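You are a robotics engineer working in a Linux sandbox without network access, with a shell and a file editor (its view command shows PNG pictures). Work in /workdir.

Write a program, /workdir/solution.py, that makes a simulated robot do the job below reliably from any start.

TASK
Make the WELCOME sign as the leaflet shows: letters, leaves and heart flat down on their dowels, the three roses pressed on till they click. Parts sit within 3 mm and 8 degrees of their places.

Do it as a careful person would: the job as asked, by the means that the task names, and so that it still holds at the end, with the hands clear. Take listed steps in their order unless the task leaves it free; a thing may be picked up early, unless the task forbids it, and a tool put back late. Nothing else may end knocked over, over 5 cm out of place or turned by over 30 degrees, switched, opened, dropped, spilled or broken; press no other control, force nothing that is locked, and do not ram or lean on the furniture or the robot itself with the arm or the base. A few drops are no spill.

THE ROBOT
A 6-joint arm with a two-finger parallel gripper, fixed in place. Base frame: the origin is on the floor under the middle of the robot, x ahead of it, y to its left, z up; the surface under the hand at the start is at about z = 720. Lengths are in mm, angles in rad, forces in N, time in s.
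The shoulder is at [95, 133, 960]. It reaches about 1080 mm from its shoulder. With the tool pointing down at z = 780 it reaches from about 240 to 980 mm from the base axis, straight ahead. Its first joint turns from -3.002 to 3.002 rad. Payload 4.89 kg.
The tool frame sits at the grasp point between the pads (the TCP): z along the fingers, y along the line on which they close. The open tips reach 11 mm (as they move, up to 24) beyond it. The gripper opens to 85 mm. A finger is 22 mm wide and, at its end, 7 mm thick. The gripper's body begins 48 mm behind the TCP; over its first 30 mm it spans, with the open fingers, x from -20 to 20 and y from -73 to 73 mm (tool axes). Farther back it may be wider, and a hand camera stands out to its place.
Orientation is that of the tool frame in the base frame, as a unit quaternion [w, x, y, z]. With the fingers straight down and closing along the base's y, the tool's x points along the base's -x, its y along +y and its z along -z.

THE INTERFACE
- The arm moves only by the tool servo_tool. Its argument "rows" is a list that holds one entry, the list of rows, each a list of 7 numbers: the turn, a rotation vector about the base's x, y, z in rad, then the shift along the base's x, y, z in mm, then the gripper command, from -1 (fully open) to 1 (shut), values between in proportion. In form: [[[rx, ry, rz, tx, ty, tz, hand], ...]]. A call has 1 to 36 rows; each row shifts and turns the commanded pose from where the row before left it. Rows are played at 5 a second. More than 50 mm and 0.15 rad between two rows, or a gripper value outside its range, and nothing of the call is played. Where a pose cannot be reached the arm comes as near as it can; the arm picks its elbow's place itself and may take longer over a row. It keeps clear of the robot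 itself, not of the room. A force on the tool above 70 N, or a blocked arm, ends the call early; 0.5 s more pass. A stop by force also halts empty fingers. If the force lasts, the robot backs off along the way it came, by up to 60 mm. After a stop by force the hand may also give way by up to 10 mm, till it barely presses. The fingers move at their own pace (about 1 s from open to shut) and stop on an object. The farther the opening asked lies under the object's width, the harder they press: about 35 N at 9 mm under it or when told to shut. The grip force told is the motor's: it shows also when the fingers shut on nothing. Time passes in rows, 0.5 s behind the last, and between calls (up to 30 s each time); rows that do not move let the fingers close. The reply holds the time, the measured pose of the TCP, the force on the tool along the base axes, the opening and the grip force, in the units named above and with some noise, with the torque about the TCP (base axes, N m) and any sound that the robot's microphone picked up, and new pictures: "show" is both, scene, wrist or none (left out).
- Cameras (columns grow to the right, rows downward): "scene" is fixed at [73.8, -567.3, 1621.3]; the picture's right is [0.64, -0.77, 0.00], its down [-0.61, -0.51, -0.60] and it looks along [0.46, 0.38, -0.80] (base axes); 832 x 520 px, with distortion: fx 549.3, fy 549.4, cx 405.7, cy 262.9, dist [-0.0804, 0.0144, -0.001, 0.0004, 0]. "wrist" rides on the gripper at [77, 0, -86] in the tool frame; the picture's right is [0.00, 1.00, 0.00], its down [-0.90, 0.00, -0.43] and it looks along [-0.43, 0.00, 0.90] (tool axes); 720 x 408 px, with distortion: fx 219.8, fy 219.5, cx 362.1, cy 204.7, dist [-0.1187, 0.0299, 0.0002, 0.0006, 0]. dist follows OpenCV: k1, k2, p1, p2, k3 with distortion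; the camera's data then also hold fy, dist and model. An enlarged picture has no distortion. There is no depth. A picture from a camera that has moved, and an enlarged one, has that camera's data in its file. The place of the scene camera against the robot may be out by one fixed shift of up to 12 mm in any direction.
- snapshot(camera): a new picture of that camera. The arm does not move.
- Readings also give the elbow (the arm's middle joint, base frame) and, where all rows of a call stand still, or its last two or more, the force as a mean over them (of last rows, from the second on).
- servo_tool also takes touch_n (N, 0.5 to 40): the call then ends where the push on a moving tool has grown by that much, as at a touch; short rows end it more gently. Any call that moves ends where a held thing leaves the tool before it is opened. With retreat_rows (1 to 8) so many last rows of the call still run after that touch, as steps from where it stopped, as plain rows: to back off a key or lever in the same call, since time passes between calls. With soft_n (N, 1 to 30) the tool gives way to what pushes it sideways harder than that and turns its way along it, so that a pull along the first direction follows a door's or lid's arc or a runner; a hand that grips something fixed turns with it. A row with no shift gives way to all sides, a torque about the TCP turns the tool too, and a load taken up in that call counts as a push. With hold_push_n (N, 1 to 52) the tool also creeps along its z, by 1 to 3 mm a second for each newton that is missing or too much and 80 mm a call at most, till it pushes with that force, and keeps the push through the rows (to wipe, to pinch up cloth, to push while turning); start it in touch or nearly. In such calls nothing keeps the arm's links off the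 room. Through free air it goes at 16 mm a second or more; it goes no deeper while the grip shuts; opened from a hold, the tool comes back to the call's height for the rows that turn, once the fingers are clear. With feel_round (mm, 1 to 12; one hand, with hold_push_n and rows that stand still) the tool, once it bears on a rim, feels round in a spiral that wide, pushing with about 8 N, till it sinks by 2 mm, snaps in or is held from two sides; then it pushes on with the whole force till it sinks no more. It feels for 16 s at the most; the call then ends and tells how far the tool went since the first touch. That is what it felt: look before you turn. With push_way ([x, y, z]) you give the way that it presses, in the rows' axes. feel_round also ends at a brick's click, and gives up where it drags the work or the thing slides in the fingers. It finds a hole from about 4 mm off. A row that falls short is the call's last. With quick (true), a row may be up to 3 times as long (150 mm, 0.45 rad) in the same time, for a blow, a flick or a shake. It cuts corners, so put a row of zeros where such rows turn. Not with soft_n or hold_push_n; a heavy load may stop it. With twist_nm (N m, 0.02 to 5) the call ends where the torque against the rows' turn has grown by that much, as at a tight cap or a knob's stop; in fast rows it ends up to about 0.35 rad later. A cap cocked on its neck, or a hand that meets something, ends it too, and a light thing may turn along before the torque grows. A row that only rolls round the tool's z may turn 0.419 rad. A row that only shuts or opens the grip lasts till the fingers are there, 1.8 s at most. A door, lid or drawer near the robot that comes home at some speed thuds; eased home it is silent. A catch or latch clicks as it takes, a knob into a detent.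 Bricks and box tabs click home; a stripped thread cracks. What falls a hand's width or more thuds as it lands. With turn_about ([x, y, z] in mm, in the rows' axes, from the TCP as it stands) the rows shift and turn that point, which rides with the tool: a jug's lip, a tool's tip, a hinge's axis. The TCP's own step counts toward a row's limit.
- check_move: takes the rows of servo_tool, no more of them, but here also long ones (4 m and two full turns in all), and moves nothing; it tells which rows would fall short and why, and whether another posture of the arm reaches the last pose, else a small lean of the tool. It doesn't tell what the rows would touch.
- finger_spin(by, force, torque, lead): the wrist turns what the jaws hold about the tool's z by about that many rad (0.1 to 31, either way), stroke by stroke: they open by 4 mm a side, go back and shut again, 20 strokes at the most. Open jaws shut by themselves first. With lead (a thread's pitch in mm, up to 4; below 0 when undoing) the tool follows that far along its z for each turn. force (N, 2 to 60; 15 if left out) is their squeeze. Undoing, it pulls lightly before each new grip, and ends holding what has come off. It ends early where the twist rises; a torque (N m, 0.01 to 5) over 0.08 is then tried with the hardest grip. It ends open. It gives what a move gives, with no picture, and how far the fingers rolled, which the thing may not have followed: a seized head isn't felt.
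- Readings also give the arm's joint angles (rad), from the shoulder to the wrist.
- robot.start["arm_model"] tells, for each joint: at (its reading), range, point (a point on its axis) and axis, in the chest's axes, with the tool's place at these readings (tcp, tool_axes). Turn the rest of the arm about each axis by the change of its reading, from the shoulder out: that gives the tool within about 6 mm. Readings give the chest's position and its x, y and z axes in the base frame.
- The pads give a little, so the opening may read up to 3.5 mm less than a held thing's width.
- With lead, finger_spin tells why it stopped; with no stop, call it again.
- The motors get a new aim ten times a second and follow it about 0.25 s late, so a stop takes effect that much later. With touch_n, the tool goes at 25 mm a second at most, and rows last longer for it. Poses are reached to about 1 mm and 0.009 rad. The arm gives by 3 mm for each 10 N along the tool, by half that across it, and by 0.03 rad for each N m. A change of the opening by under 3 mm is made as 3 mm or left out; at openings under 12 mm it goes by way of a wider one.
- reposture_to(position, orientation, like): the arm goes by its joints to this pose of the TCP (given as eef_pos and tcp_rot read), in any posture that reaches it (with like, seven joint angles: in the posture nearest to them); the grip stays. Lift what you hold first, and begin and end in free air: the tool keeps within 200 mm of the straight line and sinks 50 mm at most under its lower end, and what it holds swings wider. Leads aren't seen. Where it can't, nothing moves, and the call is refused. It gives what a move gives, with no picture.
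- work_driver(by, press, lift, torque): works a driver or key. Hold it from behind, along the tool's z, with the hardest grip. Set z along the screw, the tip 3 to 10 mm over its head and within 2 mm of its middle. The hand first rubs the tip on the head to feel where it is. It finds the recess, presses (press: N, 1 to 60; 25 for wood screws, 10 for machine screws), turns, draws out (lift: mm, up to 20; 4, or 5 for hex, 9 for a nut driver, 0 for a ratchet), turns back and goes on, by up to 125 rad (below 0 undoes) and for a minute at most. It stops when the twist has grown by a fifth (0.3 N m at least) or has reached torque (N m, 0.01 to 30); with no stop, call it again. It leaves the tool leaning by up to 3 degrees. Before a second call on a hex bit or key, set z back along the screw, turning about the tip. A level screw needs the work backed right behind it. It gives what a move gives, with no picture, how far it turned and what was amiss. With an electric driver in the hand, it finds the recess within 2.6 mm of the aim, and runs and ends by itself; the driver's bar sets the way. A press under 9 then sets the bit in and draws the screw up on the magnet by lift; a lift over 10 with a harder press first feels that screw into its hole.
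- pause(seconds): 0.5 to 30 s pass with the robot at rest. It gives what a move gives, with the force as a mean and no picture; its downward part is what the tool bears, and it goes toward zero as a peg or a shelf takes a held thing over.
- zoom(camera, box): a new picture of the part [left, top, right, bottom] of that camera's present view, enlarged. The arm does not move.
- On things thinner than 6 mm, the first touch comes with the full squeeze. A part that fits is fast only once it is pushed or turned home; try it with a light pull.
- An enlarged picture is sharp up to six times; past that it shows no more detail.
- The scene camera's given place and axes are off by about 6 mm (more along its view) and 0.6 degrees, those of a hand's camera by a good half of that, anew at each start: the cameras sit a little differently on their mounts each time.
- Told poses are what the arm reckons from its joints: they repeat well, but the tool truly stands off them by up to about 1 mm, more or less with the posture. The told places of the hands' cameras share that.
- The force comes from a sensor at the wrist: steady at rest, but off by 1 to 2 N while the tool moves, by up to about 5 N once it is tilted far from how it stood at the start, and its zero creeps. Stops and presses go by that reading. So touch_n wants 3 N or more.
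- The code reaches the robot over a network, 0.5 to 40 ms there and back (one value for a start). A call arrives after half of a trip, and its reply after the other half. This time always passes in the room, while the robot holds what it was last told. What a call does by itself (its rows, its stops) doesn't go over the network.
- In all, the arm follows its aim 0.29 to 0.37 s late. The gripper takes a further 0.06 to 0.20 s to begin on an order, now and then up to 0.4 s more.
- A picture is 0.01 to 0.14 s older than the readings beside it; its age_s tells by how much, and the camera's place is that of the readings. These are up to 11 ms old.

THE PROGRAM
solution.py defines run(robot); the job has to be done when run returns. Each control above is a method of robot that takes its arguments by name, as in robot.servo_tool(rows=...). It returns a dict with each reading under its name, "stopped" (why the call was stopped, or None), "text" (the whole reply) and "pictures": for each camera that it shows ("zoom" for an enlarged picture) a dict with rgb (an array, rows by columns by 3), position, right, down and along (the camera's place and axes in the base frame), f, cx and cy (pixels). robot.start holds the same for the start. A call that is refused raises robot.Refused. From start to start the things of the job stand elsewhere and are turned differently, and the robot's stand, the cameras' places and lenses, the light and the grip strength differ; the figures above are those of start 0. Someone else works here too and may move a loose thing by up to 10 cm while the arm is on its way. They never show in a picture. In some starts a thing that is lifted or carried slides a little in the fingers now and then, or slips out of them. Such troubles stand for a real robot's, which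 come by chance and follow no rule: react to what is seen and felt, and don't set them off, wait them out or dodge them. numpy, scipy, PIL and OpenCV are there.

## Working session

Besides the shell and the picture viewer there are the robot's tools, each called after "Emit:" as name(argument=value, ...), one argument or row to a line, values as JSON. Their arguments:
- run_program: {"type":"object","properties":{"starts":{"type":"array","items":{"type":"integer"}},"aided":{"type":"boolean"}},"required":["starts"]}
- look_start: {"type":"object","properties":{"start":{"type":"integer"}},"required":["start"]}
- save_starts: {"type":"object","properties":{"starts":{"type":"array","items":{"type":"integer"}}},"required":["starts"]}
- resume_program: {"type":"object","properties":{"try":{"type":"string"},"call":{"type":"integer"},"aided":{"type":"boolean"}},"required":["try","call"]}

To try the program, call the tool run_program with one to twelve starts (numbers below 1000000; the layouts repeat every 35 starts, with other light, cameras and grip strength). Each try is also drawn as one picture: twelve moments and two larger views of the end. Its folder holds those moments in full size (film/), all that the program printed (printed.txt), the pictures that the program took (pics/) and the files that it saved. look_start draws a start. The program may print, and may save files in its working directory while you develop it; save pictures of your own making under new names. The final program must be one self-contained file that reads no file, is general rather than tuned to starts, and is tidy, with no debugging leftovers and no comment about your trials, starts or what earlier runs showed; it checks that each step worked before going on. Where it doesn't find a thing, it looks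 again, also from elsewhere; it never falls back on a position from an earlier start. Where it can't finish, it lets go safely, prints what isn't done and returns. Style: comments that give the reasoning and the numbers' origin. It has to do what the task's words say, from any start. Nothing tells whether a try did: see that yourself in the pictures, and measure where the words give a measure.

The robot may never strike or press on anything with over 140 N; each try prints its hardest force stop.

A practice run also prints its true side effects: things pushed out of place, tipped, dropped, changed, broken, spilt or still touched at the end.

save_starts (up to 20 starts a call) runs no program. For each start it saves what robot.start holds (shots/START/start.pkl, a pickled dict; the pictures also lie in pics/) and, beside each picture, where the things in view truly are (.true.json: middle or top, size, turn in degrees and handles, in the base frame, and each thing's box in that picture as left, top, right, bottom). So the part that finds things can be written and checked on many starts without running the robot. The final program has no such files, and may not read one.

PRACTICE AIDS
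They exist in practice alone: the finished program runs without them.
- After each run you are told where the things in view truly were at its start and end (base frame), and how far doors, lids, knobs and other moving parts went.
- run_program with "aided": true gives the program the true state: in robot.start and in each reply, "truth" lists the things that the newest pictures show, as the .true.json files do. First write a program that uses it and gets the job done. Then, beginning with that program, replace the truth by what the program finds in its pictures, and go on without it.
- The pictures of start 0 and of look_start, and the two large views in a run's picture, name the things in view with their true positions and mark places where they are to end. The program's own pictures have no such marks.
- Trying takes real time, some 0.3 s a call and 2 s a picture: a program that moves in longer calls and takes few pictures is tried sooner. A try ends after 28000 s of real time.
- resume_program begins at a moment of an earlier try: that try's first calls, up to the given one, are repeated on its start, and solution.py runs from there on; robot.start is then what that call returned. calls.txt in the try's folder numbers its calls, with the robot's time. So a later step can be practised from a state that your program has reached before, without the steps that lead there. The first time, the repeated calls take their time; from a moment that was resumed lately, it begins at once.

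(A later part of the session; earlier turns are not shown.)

```bash
mkdir -p /workdir/dev; cd /workdir; cat > dev/base.py <<'EOF'
import numpy as np, cv2, pickle, time
from scipy.spatial.transform import Rotation as Rot
def quat_R(q): return Rot.from_quat([q[1],q[2],q[3],q[0]]).as_matrix()
DOWN=np.diag([-1.,1.,-1.])
def Rz(a): return Rot.from_rotvec([0,0,a]).as_matrix()
def Ry(a): return Rot.from_rotvec([0,a,0]).as_matrix()
def Rx(a): return Rot.from_rotvec([a,0,0]).as_matrix()
class Arm:
    def __init__(s,robot):
        s.r=robot; s.last=robot.start; s.hand=-1; s.log=[]
    @property
    def p(s): return np.array(s.last['eef_pos'],float)
    @property
    def R(s): return quat_R(s.last['tcp_rot'])
    def go(s,p,R=None,hand=None,step=45,settle=1,**kw):
        if R is None: R=s.R
        if hand is not None: s.hand=hand
        d=np.array(p,float)-s.p; rv=Rot.from_matrix(R@s.R.T).as_rotvec()
        n=max(1,int(np.ceil(max(np.linalg.norm(d)/step,np.linalg.norm(rv)/0.14))))
        rows=[list(rv/n)+list(d/n)+[s.hand]]*n+[[0]*6+[s.hand]]*settle
        rows=[[float(x) for x in r] for r in rows]
        while rows:
            s.last=s.r.servo_tool(rows=[rows[:36]],**kw); rows=rows[36:]
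            if s.last['stopped']: print('stopped',s.last['stopped']); break
        return s.last
    def snap(s,name,cam='wrist',box=None):
        r=s.r.snapshot(camera=cam) if box is None else s.r.zoom(camera=cam,box=[int(b) for b in box])
        pic=list(r['pictures'].values())[0]
        s.log.append(dict(name=name,pic=pic,p=s.p,R=s.R,box=box,truth=r.get('truth')))
        return pic,r
    def save(s): pickle.dump(s.log,open('log.pkl','wb'))
EOF
cat dev/base.py > solution.py; cat >> solution.py <<'EOF'
def run(robot):
    a=Arm(robot)
    print(robot.start.get('truth'))
    pic,r=a.snap('leaf_scene','scene',[370,0,600,225]); print(r['text']); print({k:v for k,v in r.items() if k not in('pictures','text','truth')}); print({k:(v if k!='rgb' else v.shape) for k,v in pic.items()})
    # leaflet
    a.go([700,-65,960],Ry(-0.6)@DOWN); print(a.last['text'])
    a.snap('leaflet')
    for b in ([180,60,370,240],[350,60,540,240],[180,0,540,204]):
        pic,r=a.snap('lz','wrist',b); print(pic['rgb'].shape,pic['f'],pic['cx'],pic['cy'])
    a.go([680,-65,900],Ry(0.44)@DOWN); print(a.last['text'])
    a.snap('board')
    for b in ([180,20,540,224],[240,60,360,128],[0,0,720,408]):
        pic,r=a.snap('bz','wrist',b); print(pic['rgb'].shape,pic['f'],pic['cx'],pic['cy'])
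    a.go([600,280,900],Ry(0.0)@DOWN); a.snap('letters')
    a.snap('lz','wrist',[240,20,480,200])
    a.go([600,-400,900],Ry(0.0)@DOWN); a.snap('leaves')
    a.snap('lz','wrist',[240,20,480,200])
    a.save()
EOF
```

```text
(no output)
```

Emit:
run_program(
  starts=[0],
  aided=true,
)

```text
start 0: the program ran to its end; ended at 11 s after 17 calls; force stops 0; side effects: none; picture: runs/002_start0/film.png
truly, at the start (base frame, mm): round sign board middle [640.0, -65.0, 735.0], turned -90.0 degrees; wooden letter w middle [607.0, 196.0, 736.0], turned -93.0 degrees; wooden letter e middle [759.0, 260.0, 732.0], turned -176.0 degrees; wooden letter l middle [435.0, 240.0, 731.0], turned 69.0 degrees; wooden letter c middle [691.0, 324.0, 736.0], turned 8.0 degrees; wooden letter o middle [599.0, 355.0, 736.0], turned -68.0 degrees; wooden letter m middle [490.0, 389.0, 733.0], turned 112.0 degrees; wooden letter e middle [697.0, 200.0, 736.0], turned -84.0 degrees; wooden leaf middle [800.0, -319.0, 726.0], turned 95.0 degrees; wooden leaf middle [628.0, -487.0, 735.0], turned -77.0 degrees; wooden leaf middle [725.0, -542.0, 726.0], turned -170.0 degrees; wooden leaf middle [668.0, -310.0, 735.0], turned 149.0 degrees; wooden leaf middle [446.0, -380.0, 731.0], turned -171.0 degrees; wooden leaf middle [589.0, -573.0, 726.0], turned -146.0 degrees; wooden heart middle [574.0, 284.0, 735.0], turned 9.0 degrees; large rose middle [605.0, -390.0, 742.0], turned 0.0 degrees
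truly, at the end (base frame, mm): round sign board middle [640.0, -65.0, 735.0], turned -90.0 degrees; wooden letter w middle [607.0, 196.0, 736.0], turned -93.0 degrees; wooden letter e middle [759.0, 260.0, 732.0], turned -176.0 degrees; wooden letter l middle [435.0, 240.0, 731.0], turned 69.0 degrees; wooden letter c middle [691.0, 324.0, 736.0], turned 8.0 degrees; wooden letter o middle [599.0, 355.0, 736.0], turned -68.0 degrees; wooden letter e middle [697.0, 200.0, 736.0], turned -84.0 degrees; wooden leaf middle [800.0, -319.0, 726.0], turned 95.0 degrees; wooden leaf middle [628.0, -487.0, 735.0], turned -77.0 degrees; wooden leaf middle [725.0, -542.0, 726.0], turned -170.0 degrees; wooden leaf middle [668.0, -310.0, 735.0], turned 149.0 degrees; wooden leaf middle [446.0, -380.0, 731.0], turned -171.0 degrees; wooden leaf middle [589.0, -573.0, 726.0], turned -146.0 degrees; wooden heart middle [574.0, 284.0, 735.0], turned 9.0 degrees; large rose middle [605.0, -390.0, 742.0], turned 0.0 degrees; small rose middle [433.0, -518.0, 732.0], turned -133.0 degrees
 'size': [52.0, 25.0, 12.0], 'yaw': 95.0, 'tilt': 0, 'foot_top_z': [720.0, 732.0]}, {'name': 'wooden leaf', 'centre': [628.0, -487.0, 735.0], 'size': [52.0, 25.0, 12.0], 'yaw': -77.0, 'tilt': 0, 'foot_top_z': [729.0, 741.0]}, {'name': 'wooden leaf', 'centre': [725.0, -542.0, 726.0], 'size': [52.0, 25.0, 12.0], 'yaw': -170.0, 'tilt': 0, 'foot_top_z': [720.0, 732.0]}, {'name': 'wooden leaf', 'centre': [668.0, -310.0, 735.0], 'size': [52.0, 25.0, 12.0], 'yaw': 149.0, 'tilt': 0, 'foot_top_z': [729.0, 741.0]}, {'name': 'wooden leaf', 'centre': [446.0, -380.0, 731.0], 'size': [52.0, 25.0, 12.0], 'yaw': -171.0, 'tilt': 12, 'foot_top_z': [720.0, 743.0]}, {'name': 'wooden leaf', 'centre': [589.0, -573.0, 726.0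], 'size': [52.0, 25.0, 12.0], 'yaw': -146.0, 'tilt': 0, 'foot_top_z': [720.0, 732.0]}, {'name': 'wooden heart', 'centre': [574.0, 284.0, 735.0], 'size': [46.0, 40.0, 12.0], 'yaw': 9.0, 'tilt': 0, 'foot_top_z': [729.0, 741.0]}, {'name': 'large rose', 'centre': [605.0, -390.0, 742.0], 'size': [48.0, 47.0, 27.0], 'yaw': 0.0, 'tilt': 0, 'foot_top_z': [729.0, 756.0]}]
2.24 times; it has an f, cx and cy of its own
{'stopped': None, '2.24 times; it has an f, cx and cy of its own': ''}
{'position': array([  73.8, -567.3, 1621.3]), 'right': array([ 0.6416, -0.7671,  0.    ]), 'down': array([-0.6148, -0.5142, -0.5979]), 'along': array([ 0.4587,  0.3836, -0.8015]), 'f': 1228.1, 'cx': 233.5, 'cy': 603.1, 'age_s': 0.016, 'rgb': (518, 832, 3)}
clock: 1.9
eef_pos: [699.5, -65.0, 959.4]
tcp_rot: [0.291, 0.0, 0.957, 0.001]
wrist_force: [0.5, 1.3, 0.6]
moment: [-0.17, 0.06, -0.11]
gripper_width: 85.3
grasp_force: 0.0
joint angles: [-0.396, 0.271, 0.0, 2.032, 2.857, 1.353, -0.333]
elbow: [168.2, -36.8, 1369.1]
joints allow a turn about the tool's z of: [3.316, -2.618]
chest position: [0.0, 0.0, 960.1]
chest axes: [[1.0, -0.0001, 0.0], [0.0001, 1.0, 0.0], [0.0, 0.0, 1.0]]
(411, 720, 3) 449.4 560.7 332.7
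(411, 720, 3) 451.9 168.9 332.9
(411, 720, 3) 387.6 365.1 411.6
clock: 4.4
eef_pos: [680.0, -64.4, 900.8]
tcp_rot: [-0.214, -0.002, 0.977, 0.0]
wrist_force: [0.3, -0.3, -0.2]
moment: [0.01, 0.1, 0.03]
gripper_width: 85.3
grasp_force: 0.1
joint angles: [-0.276, 0.641, 0.0, 1.295, 1.518, 1.686, -0.255]
elbow: [306.1, -62.1, 1301.0]
joints allow a turn about the tool's z of: [3.316, -2.793]
chest position: [0.0, 0.0, 960.1]
chest axes: [[1.0, 0.0, 0.0], [0.0, 1.0, 0.0], [0.0, 0.0, 1.0]]
(411, 720, 3) 388.2 365.3 372.5
(411, 720, 3) 1130.2 707.9 812.2
(411, 720, 3) 201.1 362.1 206.6
```

```bash
cd /workdir; ls runs/002_start0 runs/002_start0/pics; cat runs/002_start0/calls.txt | cut -c1-200; head -c 1500 runs/002_start0/printed.txt
```

```text
runs/002_start0:
calls.txt
film
film.png
log.pkl
pics
printed.txt
solution.py

runs/002_start0/pics:
000_scene.json
000_scene.png
000_wrist.json
000_wrist.png
001_zoom.json
001_zoom.png
003_wrist.json
003_wrist.png
004_zoom.json
004_zoom.png
005_zoom.json
005_zoom.png
006_zoom.json
006_zoom.png
008_wrist.json
008_wrist.png
009_zoom.json
009_zoom.png
010_zoom.json
010_zoom.png
011_zoom.json
011_zoom.png
014_wrist.json
014_wrist.png
015_zoom.json
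015_zoom.png
017_wrist.json
017_wrist.png
018_zoom.json
018_zoom.png
1 0.0 s zoom
2 1.9 s servo_tool
3 1.9 s snapshot
4 1.9 s zoom
5 1.9 s zoom
6 2.0 s zoom
7 4.4 s servo_tool
8 4.4 s snapshot
9 4.5 s zoom
10 4.5 s zoom
11 4.5 s zoom
12 7.1 s servo_tool
13 7.1 s snapshot
14 7.1 s zoom
15 11.2 s servo_tool
16 11.2 s snapshot
17 11.2 s zoom
[{'name': 'round sign board', 'centre': [640.0, -65.0, 735.0], 'size': [370.0, 368.0, 30.0], 'yaw': -90.0, 'tilt': 0, 'foot_top_z': [720.0, 750.0]}, {'name': 'wooden letter w', 'centre': [607.0, 196.0, 736.0], 'size': [57.0, 52.0, 14.0], 'yaw': -93.0, 'tilt': 0, 'foot_top_z': [729.0, 743.0]}, {'name': 'wooden letter e', 'centre': [759.0, 260.0, 732.0], 'size': [35.0, 52.0, 14.0], 'yaw': -176.0, 'tilt': 18, 'foot_top_z': [720.0, 744.0]}, {'name': 'wooden letter l', 'centre': [435.0, 240.0, 731.0], 'size': [33.0, 52.0, 14.0], 'yaw': 69.0, 'tilt': 16, 'foot_top_z': [720.0, 743.0]}, {'name': 'wooden letter c', 'centre': [691.0, 324.0, 736.0], 'size': [41.0, 51.0, 14.0], 'yaw': 8.0, 'tilt': 0, 'foot_top_z': [729.0, 743.0]}, {'name': 'wooden letter o', 'centre': [599.0, 355.0, 736.0], 'size': [46.0, 52.0, 14.0], 'yaw': -68.0, 'tilt': 0, 'foot_top_z': [729.0, 743.0]}, {'name': 'wooden letter m', 'centre': [490.0, 389.0, 733.0], 'size': [50.0, 52.0, 14.0], 'yaw': 112.0, 'tilt': 11, 'foot_top_z': [720.0, 746.0]}, {'name': 'wooden letter e', 'centre': [697.0, 200.0, 736.0], 'size': [35.0, 52.0, 14.0], 'yaw': -84.0, 'tilt': 0, 'foot_top_z': [729.0, 743.0]}, {'name': 'wooden leaf', 'centre': [800.0, -319.0, 726.0], 'size': [52.0, 25.0, 12.0], 'yaw': 95.0, 'tilt': 0, 'foot_top_z': [720.0, 732.0]}, {'name': 'wooden leaf', 'centre': [628.0, -487.0, 735.0], 'size': [52.0, 25.0, 12.0], 'yaw': -77.0, 'tilt': 0, 'foot_top_z': [729.0, 741.0]}, {'name': 'wooden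 leaf', 'centre': [725.0, -542.0, 72
```

View /workdir/runs/002_start0/film.png

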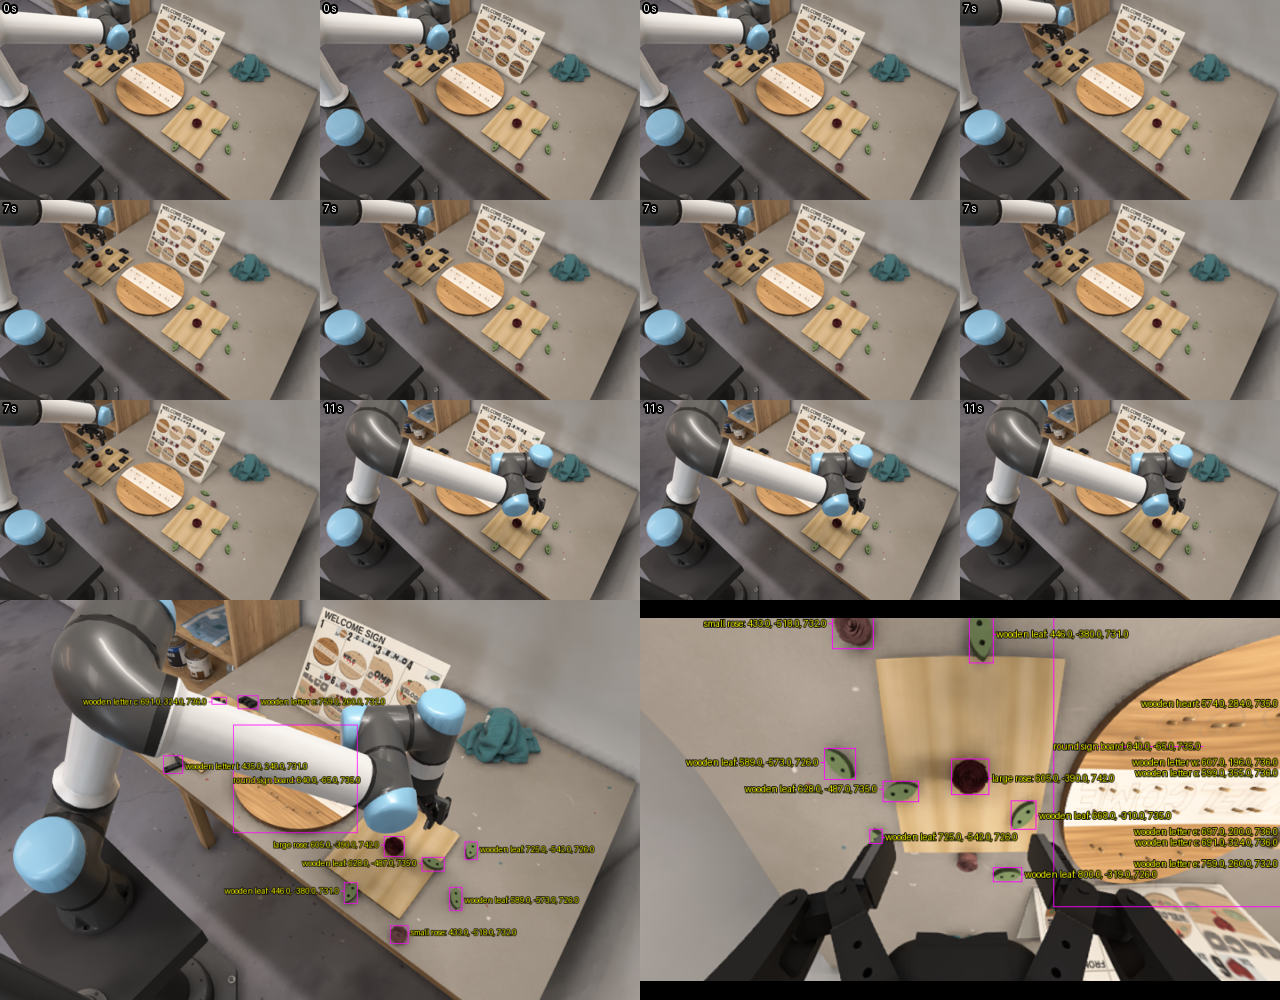

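```bash
cd /workdir/runs/002_start0/pics; python3 -c "
import cv2,numpy as np
n=['003_wrist','004_zoom','005_zoom','008_wrist','009_zoom','010_zoom','015_zoom','018_zoom']
a=[cv2.resize(cv2.imread(x+'.png'),(720,411)) for x in n]
cv2.imwrite('/tmp/a.png',np.vstack([np.hstack(a[i:i+2]) for i in range(0,8,2)]))
"
```

```text
(no output)
```

View /workdir/runs/002_start0/pics/001_zoom.png

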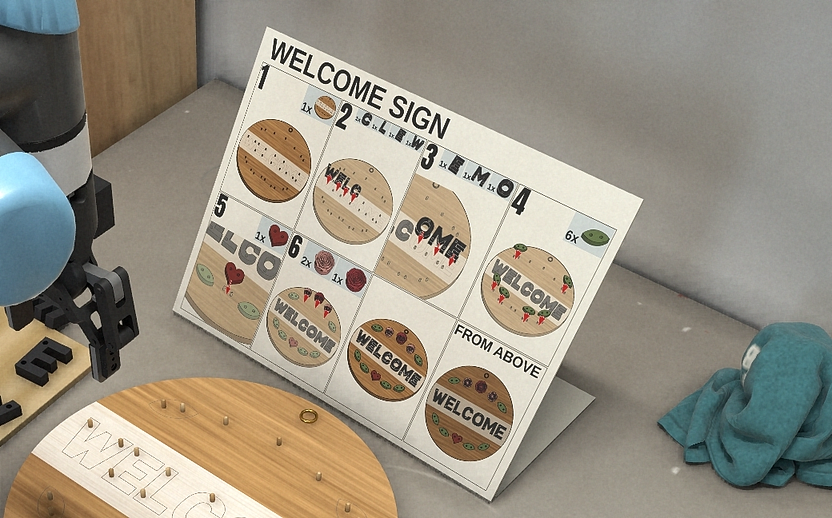

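View /tmp/a.png

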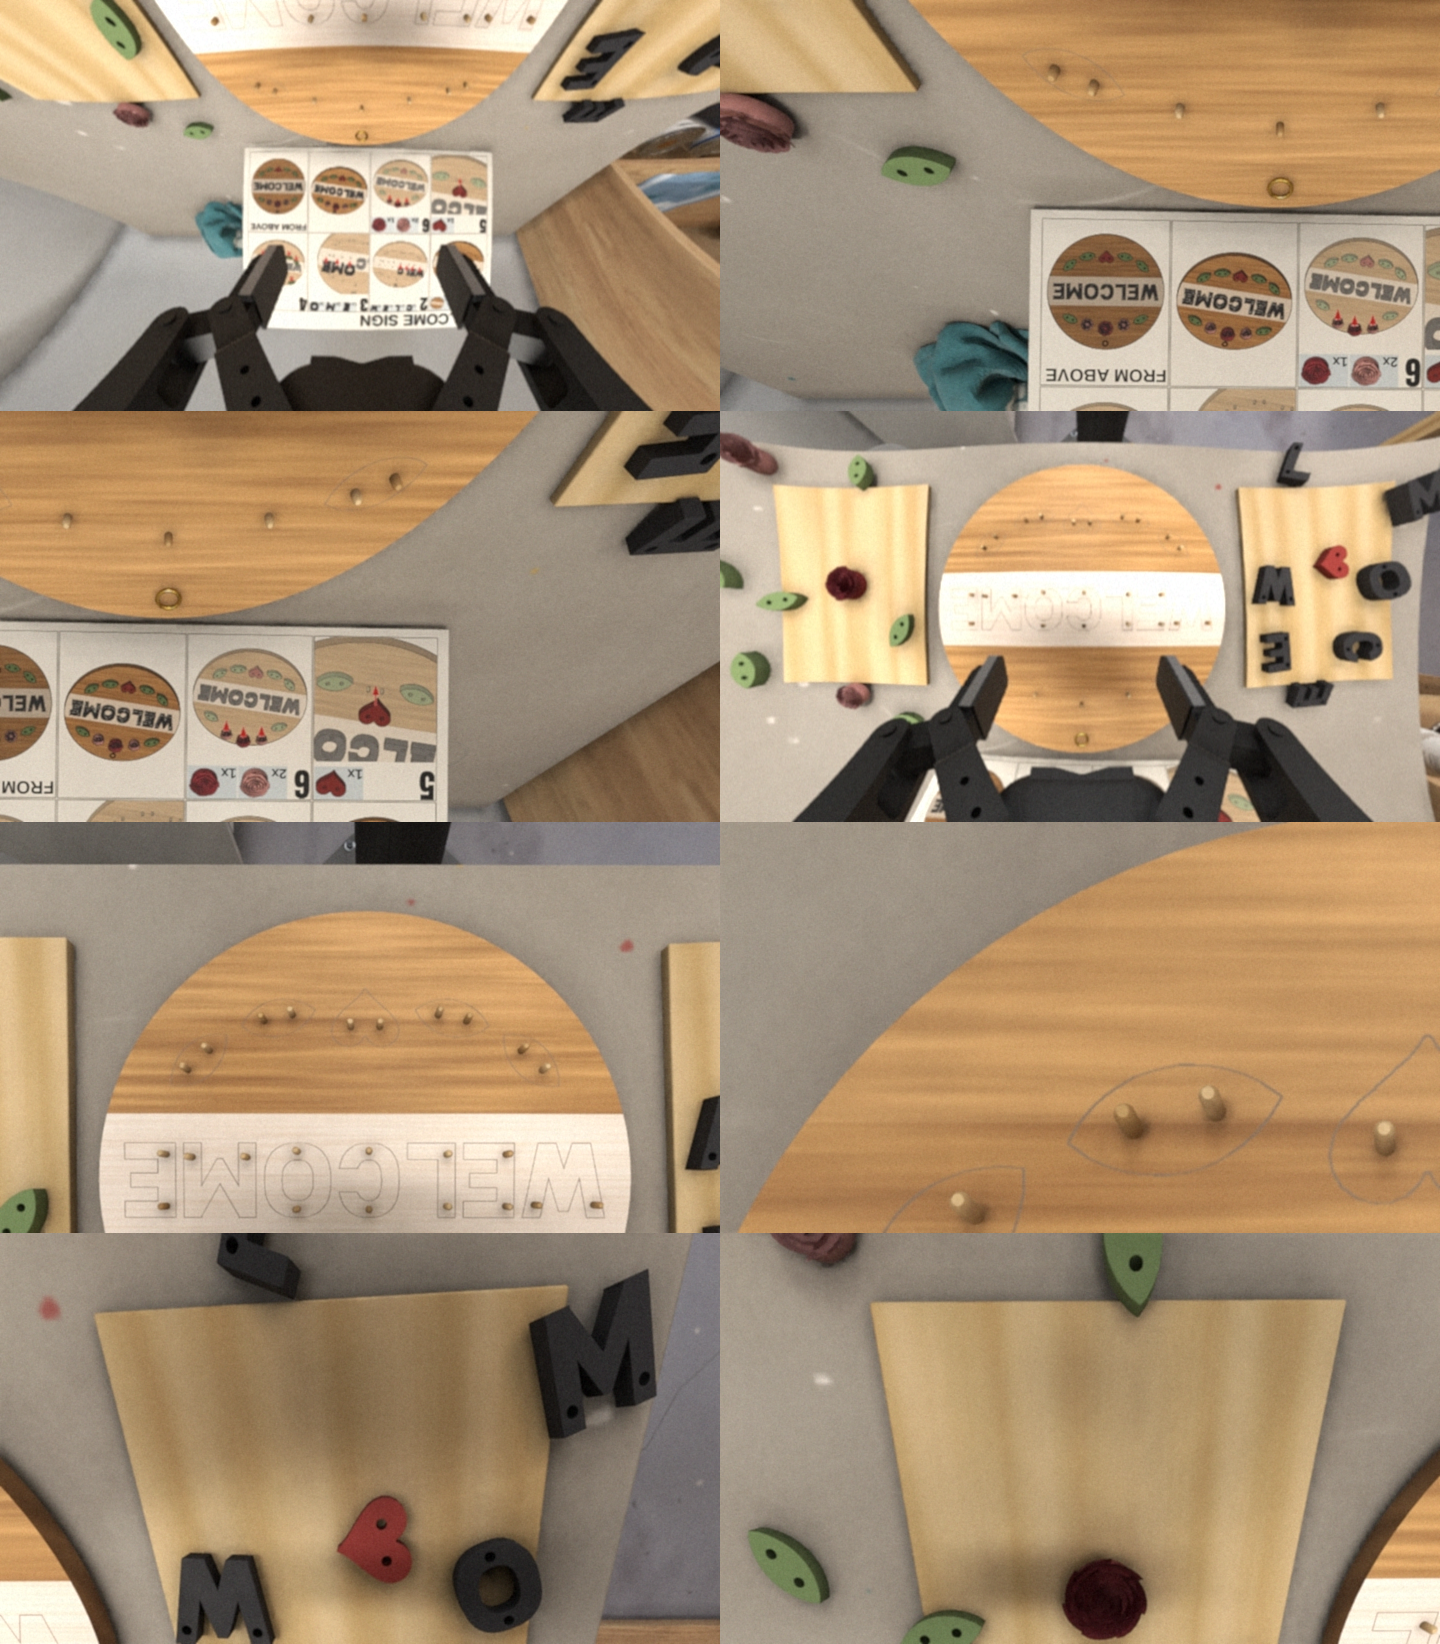

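```bash
cd /workdir; cat >> dev/base.py <<'EOF'
CAM_T=np.array([77.,0,-86.])
def project_wide(pic,P):
    P=np.atleast_2d(P)-pic['position']
    c=np.stack([P@pic['right'],P@pic['down'],P@pic['along']],1)
    x,y=c[:,0]/c[:,2],c[:,1]/c[:,2]
    k1,k2,p1,p2,k3=pic['dist']; r2=x*x+y*y; g=1+k1*r2+k2*r2*r2
    return np.stack([pic['f']*(x*g+2*p1*x*y+p2*(r2+2*x*x))+pic['cx'],pic['fy']*(y*g+p1*(r2+2*y*y)+2*p2*x*y)+pic['cy']],1)
def zoom_at(a,name,P,z):
    w=dict(a.r.start['pictures']['wrist']); R0=quat_R(a.r.start['tcp_rot']); p0=np.array(a.r.start['eef_pos'])
    w['position']=a.p+a.R@R0.T@(w['position']-p0)
    for k in('right','down','along'): w[k]=a.R@R0.T@w[k]
    u,v=project_wide(w,np.array(P,float))[0]
    W,H=720/z,408/z
    u=np.clip(u,W/2,720-W/2); v=np.clip(v,H/2,408-H/2)
    return a.snap(name,'wrist',[round(u-W/2),round(v-H/2),round(u+W/2),round(v+H/2)])
def cam_over(a,C,R,**kw):
    a.go(np.array(C,float)-R@CAM_T,R,settle=3,**kw)
EOF
cat dev/base.py > solution.py; cat >> solution.py <<'EOF'
def run(robot):
    a=Arm(robot)
    B=np.array(robot.start['truth'][0]['centre']); B[2]=738
    for yaw in (0,1.57,2.6,0,-1.57,-2.5):
        R=Rz(yaw)@DOWN
        a.go(B+[-30,0,200],R,settle=3)
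        zoom_at(a,'cal',B+[-20,0,0],2.2)
    for R in (Ry(0.44),Ry(-0.3),Rx(0.35),Rx(-0.35)):
        R=R@DOWN
        a.go(B-R[:,2]*200+[-20,0,0],R,settle=3)
        zoom_at(a,'cal',B+[-20,0,0],2.2)
    R=Ry(0.44)@DOWN
    for dx,dys in ((-100,(-90,0,90)),(-50,(100,-100)),(0,(-120,-60,0,60,120)),(90,(90,0,-90)),(140,(0,))):
        for dy in dys:
            cam_over(a,B+[dx,dy,190],R)
            zoom_at(a,'tile',B+[dx,dy,0],4)
    cam_over(a,B+[-100,0,140],DOWN)
    zoom_at(a,'side',B+[0,0,6],6)
    zoom_at(a,'side',B+[120,0,6],6)
    a.save()
EOF
```

```text
(no output)
```

Emit:
run_program(
  starts=[0],
  aided=true,
)

```text
start 0: the program ran to its end; ended at 59 s after 51 calls; force stops 0; side effects: none; picture: runs/003_start0/film.png
truly, at the start (base frame, mm): round sign board middle [640.0, -65.0, 735.0], turned -90.0 degrees; wooden letter w middle [607.0, 196.0, 736.0], turned -93.0 degrees; wooden letter e middle [759.0, 260.0, 732.0], turned -176.0 degrees; wooden letter l middle [435.0, 240.0, 731.0], turned 69.0 degrees; wooden letter c middle [691.0, 324.0, 736.0], turned 8.0 degrees; wooden letter o middle [599.0, 355.0, 736.0], turned -68.0 degrees; wooden letter m middle [490.0, 389.0, 733.0], turned 112.0 degrees; wooden letter e middle [697.0, 200.0, 736.0], turned -84.0 degrees; wooden leaf middle [800.0, -319.0, 726.0], turned 95.0 degrees; wooden leaf middle [628.0, -487.0, 735.0], turned -77.0 degrees; wooden leaf middle [725.0, -542.0, 726.0], turned -170.0 degrees; wooden leaf middle [668.0, -310.0, 735.0], turned 149.0 degrees; wooden leaf middle [446.0, -380.0, 731.0], turned -171.0 degrees; wooden leaf middle [589.0, -573.0, 726.0], turned -146.0 degrees; wooden heart middle [574.0, 284.0, 735.0], turned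 9.0 degrees; large rose middle [605.0, -390.0, 742.0], turned 0.0 degrees
truly, at the end (base frame, mm): round sign board middle [640.0, -65.0, 735.0], turned -90.0 degrees; wooden letter w middle [607.0, 196.0, 736.0], turned -93.0 degrees; wooden letter e middle [759.0, 260.0, 732.0], turned -176.0 degrees; wooden letter l middle [435.0, 240.0, 731.0], turned 69.0 degrees; wooden letter c middle [691.0, 324.0, 736.0], turned 8.0 degrees; wooden letter o middle [599.0, 355.0, 736.0], turned -68.0 degrees; wooden letter m middle [490.0, 389.0, 733.0], turned 112.0 degrees; wooden letter e middle [697.0, 200.0, 736.0], turned -84.0 degrees; wooden leaf middle [800.0, -319.0, 726.0], turned 95.0 degrees; wooden leaf middle [628.0, -487.0, 735.0], turned -77.0 degrees; wooden leaf middle [725.0, -542.0, 726.0], turned -170.0 degrees; wooden leaf middle [668.0, -310.0, 735.0], turned 149.0 degrees; wooden leaf middle [446.0, -380.0, 731.0], turned -171.0 degrees; wooden leaf middle [589.0, -573.0, 726.0], turned -146.0 degrees; wooden heart middle [574.0, 284.0, 735.0], turned 9.0 degrees; large rose middle [605.0, -390.0, 742.0], turned 0.0 degrees
```

```bash
cd /workdir; cat > dev/sheet.py <<'EOF'
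import cv2,numpy as np,pickle,sys
def sheet(ims,cols,w,path='/tmp/a.png'):
    h=int(w*ims[0].shape[0]/ims[0].shape[1])
    a=[cv2.resize(i,(w,h),interpolation=cv2.INTER_AREA) for i in ims]
    while len(a)%cols: a.append(np.zeros_like(a[0]))
    cv2.imwrite(path,np.vstack([np.hstack(a[i:i+cols]) for i in range(0,len(a),cols)])[:,:,::-1])
EOF
cd dev; python3 -c "
from sheet import *
L=pickle.load(open('../runs/003_start0/log.pkl','rb'))
sheet([L[i]['pic']['rgb'] for i in (0,1,7,16,24,25)],2,720)
for l in L[:10]:
    p=l['pic']; Rc=np.stack([p['right'],p['down'],p['along']],1)
    print(l['name'],l['p'],np.round(l['R'].T@(p['position']-l['p']),2),p['f'],p['cx'],p['cy'],l['box'],np.round(l['R'].T@Rc[:,2],4))
"
```

```text
cal [609.8 -64.9 938.2] [ 77.83   0.6  -85.56] 438.9 362.1 279.6 [198, 79, 525, 265] [-4.305e-01 -4.000e-04  9.026e-01]
cal [609.9 -65.  937.7] [ 76.29   1.1  -85.57] 437.6 378.8 293.0 [191, 73, 518, 259] [-0.4312 -0.0012  0.9022]
cal [610.1 -65.  937.7] [ 75.46  -0.1  -85.41] 436.3 371.6 309.6 [194, 66, 521, 251] [-0.4295 -0.0013  0.9031]
cal [610.1 -65.2 938. ] [ 77.93   0.74 -85.56] 438.9 359.7 279.5 [199, 79, 526, 265] [-4.310e-01  5.000e-04  9.024e-01]
cal [609.7 -64.7 938.2] [ 77.68  -1.03 -85.51] 437.6 342.9 295.0 [206, 72, 533, 258] [-4.306e-01 -1.000e-04  9.025e-01]
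cal [609.8 -64.7 937.8] [ 76.53  -1.2  -85.31] 436.6 350.3 306.0 [203, 67, 530, 253] [-4.301e-01 -4.000e-04  9.028e-01]
cal [705.3 -64.7 920.1] [ 77.55   0.54 -84.95] 437.8 362.2 293.9 [198, 73, 525, 258] [-4.314e-01  4.000e-04  9.022e-01]
cal [560.9 -64.8 928.9] [ 78.09   0.61 -86.02] 437.5 359.7 296.2 [199, 72, 526, 257] [-4.313e-01 -8.000e-04  9.022e-01]
cal [ 619.6 -133.7  925.7] [ 77.49   0.33 -85.04] 436.3 361.0 293.6 [198, 73, 526, 258] [-4.320e-01  7.000e-04  9.019e-01]
cal [620.2   3.7 925.9] [ 77.66   0.81 -85.3 ] 436.1 363.4 295.9 [197, 72, 525, 257] [-4.303e-01 -4.000e-04  9.027e-01]
```

View /tmp/a.png

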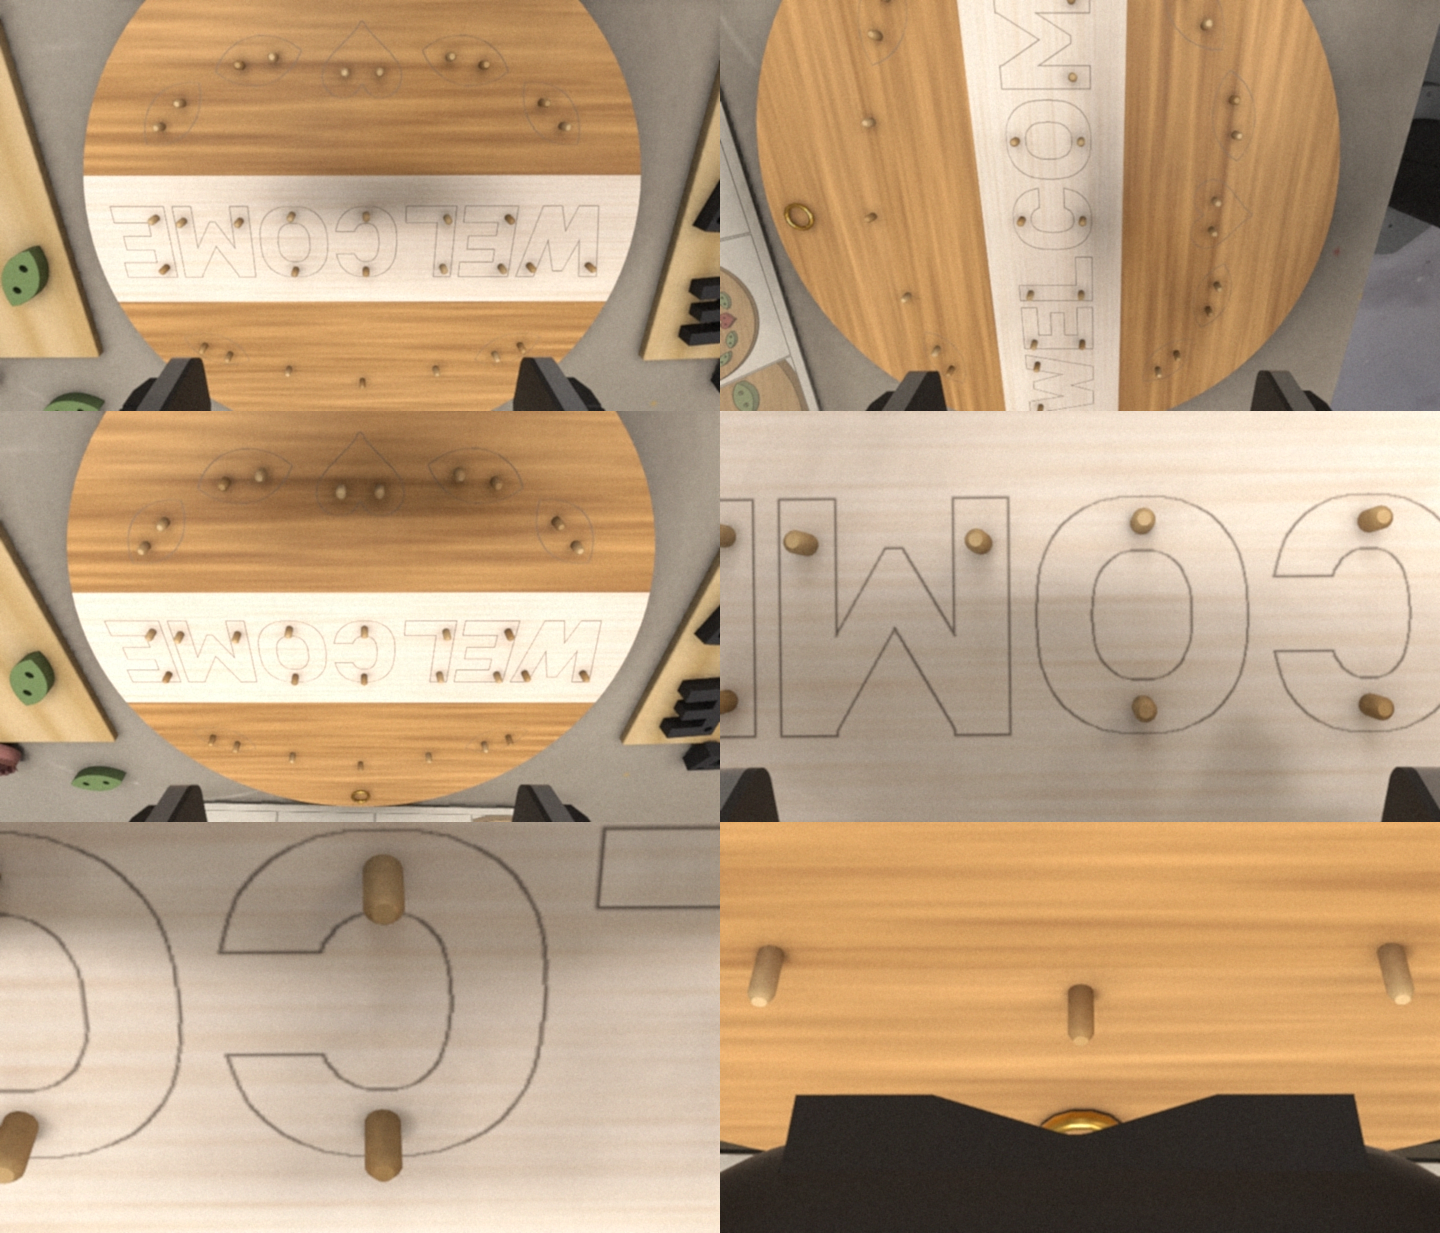

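```bash
cd /workdir/dev; cat > geo.py <<'EOF'
import numpy as np, cv2, pickle
from scipy.spatial.transform import Rotation as Rot
from scipy.optimize import least_squares
from scipy import ndimage as ndi
def rv(v): return Rot.from_rotvec(v).as_matrix()
def axes(pic):
    u,_,vt=np.linalg.svd(np.stack([pic['right'],pic['down'],pic['along']],1)); return u@vt
def campose(pic,X):
    R=axes(pic); return R@rv(X[3:6]), pic['position']+R@X[:3]
def proj(pic,X,P):
    R,C=campose(pic,X); c=(P-C)@R
    return c[...,:2]/c[...,2:]*pic['f']+[pic['cx'],pic['cy']]
def back(pic,X,uv,z):
    R,C=campose(pic,X); d=np.c_[(uv-[pic['cx'],pic['cy']])/pic['f'],np.ones(len(uv))]@R.T
    return C+d*((z-C[2])/d[:,2])[:,None]
EOF
python3 -c "
from geo import *
L=pickle.load(open('../runs/003_start0/log.pkl','rb'))
A=[];b=[]
for l in L:
    A.append(np.c_[axes(l['pic']),np.eye(3)]); b.append(l['pic']['position']-l['p'])
A=np.vstack(A);b=np.concatenate(b); x=np.linalg.lstsq(A,b,rcond=None)[0]; print(x.round(2)); print((A@x-b).reshape(-1,3).round(2).T)
M=[l['R'].T@axes(l['pic']) for l in L]; m=Rot.from_matrix(M).mean(); print(m.as_matrix().round(5), m.as_matrix()@x[:3])
# dense calibration: patch shifts between rectified views
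X=np.zeros(6); z=738.
res=0.4; g=np.mgrid[-190:190:res,-190:190:res]
def ortho(l,X,z):
    P=np.stack([640-g[0],-65-g[1],np.full(g[0].shape,z)],-1); uv=proj(l['pic'],X,P).astype(np.float32)
    im=l['pic']['rgb'].astype(np.float32)
    return cv2.remap(im,uv[...,0],uv[...,1],cv2.INTER_LINEAR), (uv[...,0]>3)&(uv[...,0]<716)&(uv[...,1]>3)&(uv[...,1]<407)
def hp(o):
    y=np.log(o[...,0]+o[...,1]+20); return cv2.GaussianBlur(y,(0,0),1.2)-cv2.GaussianBlur(y,(0,0),5)
for it in range(4):
    O=[ortho(l,X,z) for l in L[:24]]; H=[hp(o[0]) for o in O]
    obs=[]; S=30 if it==0 else 6
    for i in range(1,24):
        for r in (430,475,520):
            for c in range(120,840,40):
                w=45
                ok=O[i][1]&(O[i][0].sum(-1)>150)&O[0][1]
                if not ok[r-w-S:r+w+S,c-w-S:c+w+S].all(): continue
                m=cv2.matchTemplate(H[i][r-w-S:r+w+S,c-w-S:c+w+S].clip(-.03,.03),H[0][r-w:r+w,c-w:c+w].clip(-.03,.03),cv2.TM_CCOEFF_NORMED)
                a,bb=np.unravel_index(m.argmax(),m.shape)
                if min(a,bb)==0 or max(a,bb)==2*S or m.max()<.4: continue
                da=(m[a-1,bb]-m[a+1,bb])/2/(m[a-1,bb]+m[a+1,bb]-2*m[a,bb]); db=(m[a,bb-1]-m[a,bb+1])/2/(m[a,bb-1]+m[a,bb+1]-2*m[a,bb])
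                P0=np.array([640-g[0][r,c],-65-g[1][r,c],z]); P1=P0-[res*(a+da-S),res*(bb+db-S),0]
                obs.append((i,*proj(L[0]['pic'],X,P0),*proj(L[i]['pic'],X,P1)))
    obs=np.array(obs)
    def f(v):
        out=[]
        for i in range(1,24):
            o=obs[obs[:,0]==i]
            if len(o): out.append((back(L[0]['pic'],v,o[:,1:3],v[6])-back(L[i]['pic'],v,o[:,3:5],v[6]))[:,:2].ravel())
        return np.concatenate(out)
    s=least_squares(f,np.r_[X,z],loss='soft_l1',f_scale=.2,x_scale=[1,1,1,.005,.005,.005,1]); X,z=s.x[:6],s.x[6]
    print(len(obs),X[:3].round(2),np.degrees(X[3:]).round(3),round(z,2),np.median(abs(s.fun)))
pickle.dump((X,z),open('cal0.pkl','wb'))
acc=0;ws=0
for l in L[10:24]:
    o,m=ortho(l,X,z); m=m&(ndi.minimum_filter(o.sum(-1),15)>150); w=cv2.distanceTransform(m.astype(np.uint8),cv2.DIST_L2,3)**4
    acc=acc+o*w[...,None]; ws=ws+w
cv2.imwrite('/tmp/a.png',(acc/(ws[...,None]+1e-6))[:,:,::-1])
"
```

```text
[-8.0000e-02 -3.2290e+01 -1.1069e+02 -9.4000e-01  7.8000e-01 -5.5000e-01]
[[ 0.09  0.04  0.03  0.14  0.1  -0.01  0.08  0.24 -0.38 -0.06 -0.23  0.1
   0.01 -0.22  0.29  0.2   0.24  0.09 -0.22  0.07 -0.05 -0.12 -0.06 -0.1
  -0.14 -0.13]
 [ 0.18  0.19 -0.03  0.01 -0.09 -0.07  0.15  0.24  0.09  0.26 -0.21 -0.15
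   0.04  0.17 -0.06 -0.04 -0.16  0.12 -0.01 -0.26  0.03 -0.15 -0.18 -0.09
   0.    0.  ]
 [-0.1  -0.17  0.13 -0.14 -0.06  0.18  0.06 -0.27  0.1   0.4  -0.1  -0.1
  -0.19 -0.2   0.02  0.12  0.14  0.2   0.12 -0.    0.11 -0.2   0.01  0.1
  -0.08 -0.08]]
[[-1.5800e-03 -9.0234e-01 -4.3101e-01]
 [ 1.0000e+00 -1.7400e-03 -3.0000e-05]
 [-7.2000e-04 -4.3101e-01  9.0235e-01]] [ 7.68483941e+01 -1.88333778e-02 -8.59626254e+01]
473 [-0.09 -1.71 -0.59] [-0.413  0.119  0.069] 740.63 0.11495949189516352
545 [-0.23 -1.7  -0.41] [-0.404  0.148  0.052] 740.64 0.1009913931155495
545 [-0.23 -1.71 -0.43] [-0.405  0.149  0.053] 740.64 0.10141143316685941
545 [-0.23 -1.71 -0.43] [-0.405  0.149  0.053] 740.64 0.10125631484444853[ WARN:0@74.919] global loadsave.cpp:1063 imwrite_ Unsupported depth image for selected encoder is fallbacked to CV_8U.
```

View /tmp/a.png

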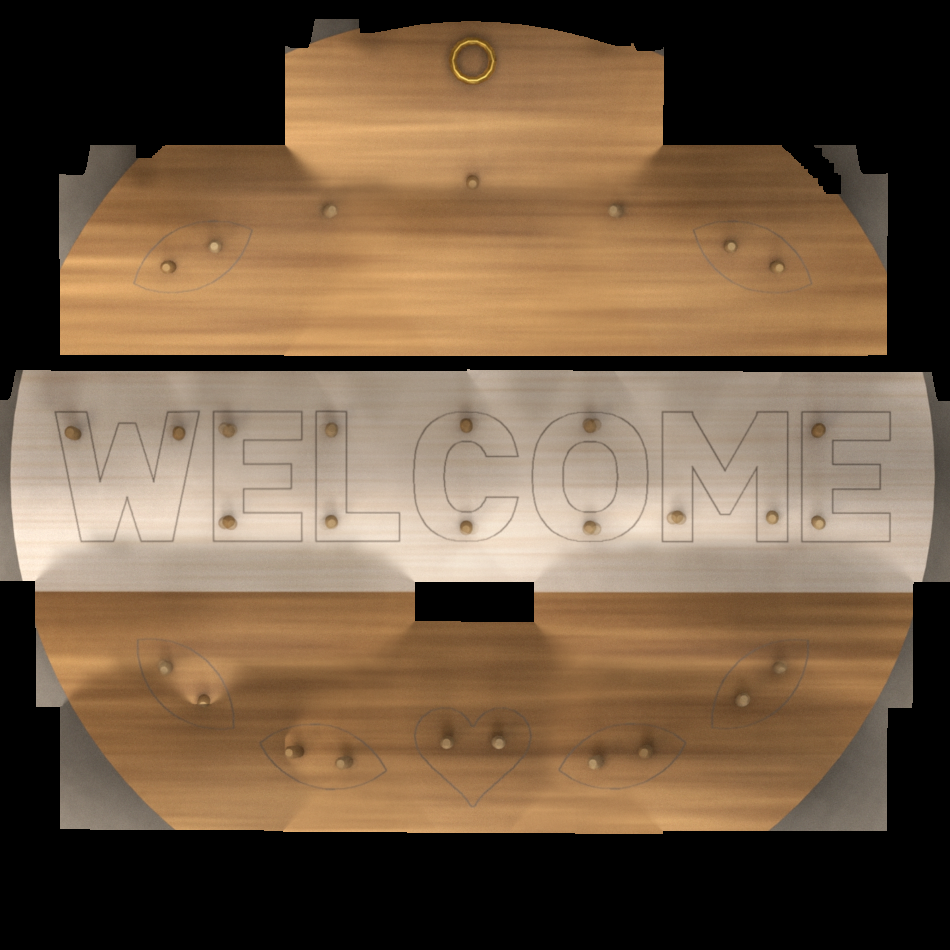

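```bash
cd /workdir/dev; cat > trace.py <<'EOF'
from geo import *
L=pickle.load(open('../runs/003_start0/log.pkl','rb')); X,z=pickle.load(open('cal0.pkl','rb'))
# mosaic pixel -> board frame (rough): u=(col-472.5)*.4, v=(481-row)*.4
def uv(c): c=np.array(c,float); return np.c_[(c[:,0]-472.5)*.4,(481-c[:,1])*.4]
def world(q,B,h=0):
    q=np.atleast_2d(q); c,s=np.cos(B[2]),np.sin(B[2]); return np.c_[B[0]+c*q[:,0]-s*q[:,1],B[1]+s*q[:,0]+c*q[:,1],np.full(len(q),z+h)]
B=np.array([640+190-481*.4,-65+190-472.5*.4,-np.pi/2])
def profile(l,P,N,w,step=.05,ch=(1,.5,0)):
    t=np.arange(-w,w+1e-6,step); Q=P[:,None]+N[:,None]*t[None,:,None]
    p=proj(l['pic'],X,Q).astype(np.float32)
    im=cv2.GaussianBlur(np.log(l['pic']['rgb'].astype(np.float32)@np.float32(ch)+10),(0,0),.8)
    ok=((p[...,0]>3)&(p[...,0]<716)&(p[...,1]>3)&(p[...,1]<407)).all(1)
    return t,cv2.remap(im,p[...,0],p[...,1],cv2.INTER_CUBIC),ok
def offsets(q,n,w,views,ridge=True,ch=(1,.5,0)):
    P=world(q,B); N=world(q+n,B)-P; out=[]
    for l in views:
        t,pr,ok=profile(l,P,N,w+1,ch=ch)
        r=ndi.gaussian_filter1d(pr,5,axis=1,order=2)*25 if ridge else abs(ndi.gaussian_filter1d(pr,5,axis=1,order=1))*5
        r[:,abs(t)>w]=0; k=r.argmax(1); ok&=(r.max(1)>(.004 if ridge else .02))&(pr.min(1)>4.2)
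        out.append(np.where(ok,t[k],np.nan))
    return np.nanmedian(np.array(out),0)
tiles=L[10:24]
import warnings; warnings.simplefilter('ignore')
if __name__=='__main__':
  a=np.linspace(0,2*np.pi,720,endpoint=False); n=np.c_[np.cos(a),np.sin(a)]
  for it in range(2):
    o=offsets(185*n,n,2.5,L[:24],False,(1,0,0)); ok=np.isfinite(o)
    s=least_squares(lambda v:(n@v[:2]+v[2]-o)[ok],[0,0,0],loss='cauchy',f_scale=.1); print('rim',s.x,np.median(abs(s.fun)),ok.sum())
    B[:2]=world(s.x[:2],B)[0,:2]
    u=np.linspace(-170,170,100)
    for v in (44,-44):
        o=offsets(np.c_[u,u*0+v],np.c_[u*0,u*0+1],2,L[:24],False,(0,0,1)); ok=np.isfinite(o); k=np.polyfit(u[ok],o[ok],1); print('band',v,k)
    B[2]+=k[0]
  print(B); pickle.dump(B,open('B0.pkl','wb'))
  res=.15; g=np.mgrid[135:-140:-res,-175:175:res]; P=world(np.c_[g[1].ravel(),g[0].ravel()],B).reshape(g[0].shape+(3,)); acc=0;ws=0
  for l in tiles:
    p=proj(l['pic'],X,P).astype(np.float32); o=cv2.remap(l['pic']['rgb'].astype(np.float32),p[...,0],p[...,1],cv2.INTER_LINEAR)
    m=(p[...,0]>3)&(p[...,0]<716)&(p[...,1]>3)&(p[...,1]<407)&(ndi.minimum_filter(o.sum(-1),25)>130)
    w=cv2.distanceTransform(m.astype(np.uint8),cv2.DIST_L2,3)**4; acc=acc+o*w[...,None]; ws=ws+w
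  M=(acc/(ws[...,None]+1e-6)).astype(np.uint8); cv2.imwrite('mosaic.png',M[:,:,::-1]); 
  cv2.imwrite('/tmp/a.png',np.vstack([M[690:1090,:1170],M[690:1090,1160:2330],M[1430:1830,580:1750]])[:,:,::-1])
EOF
python3 trace.py
```

```text
rim [-0.12712023  2.15556917 -0.16508419] 0.09884945257181244 720
band 44 [-4.208212e-04  1.936000e+00]
band -44 [ 1.56785856e-18 -1.95000000e+00]
rim [-0.0083743   0.03948542 -0.14113664] 0.09837384726053701 720
band 44 [-4.54324403e-04  1.91325000e+00]
band -44 [ 1.56785856e-18 -1.95000000e+00]
[639.7950546  -63.86450546  -1.57079633]
```

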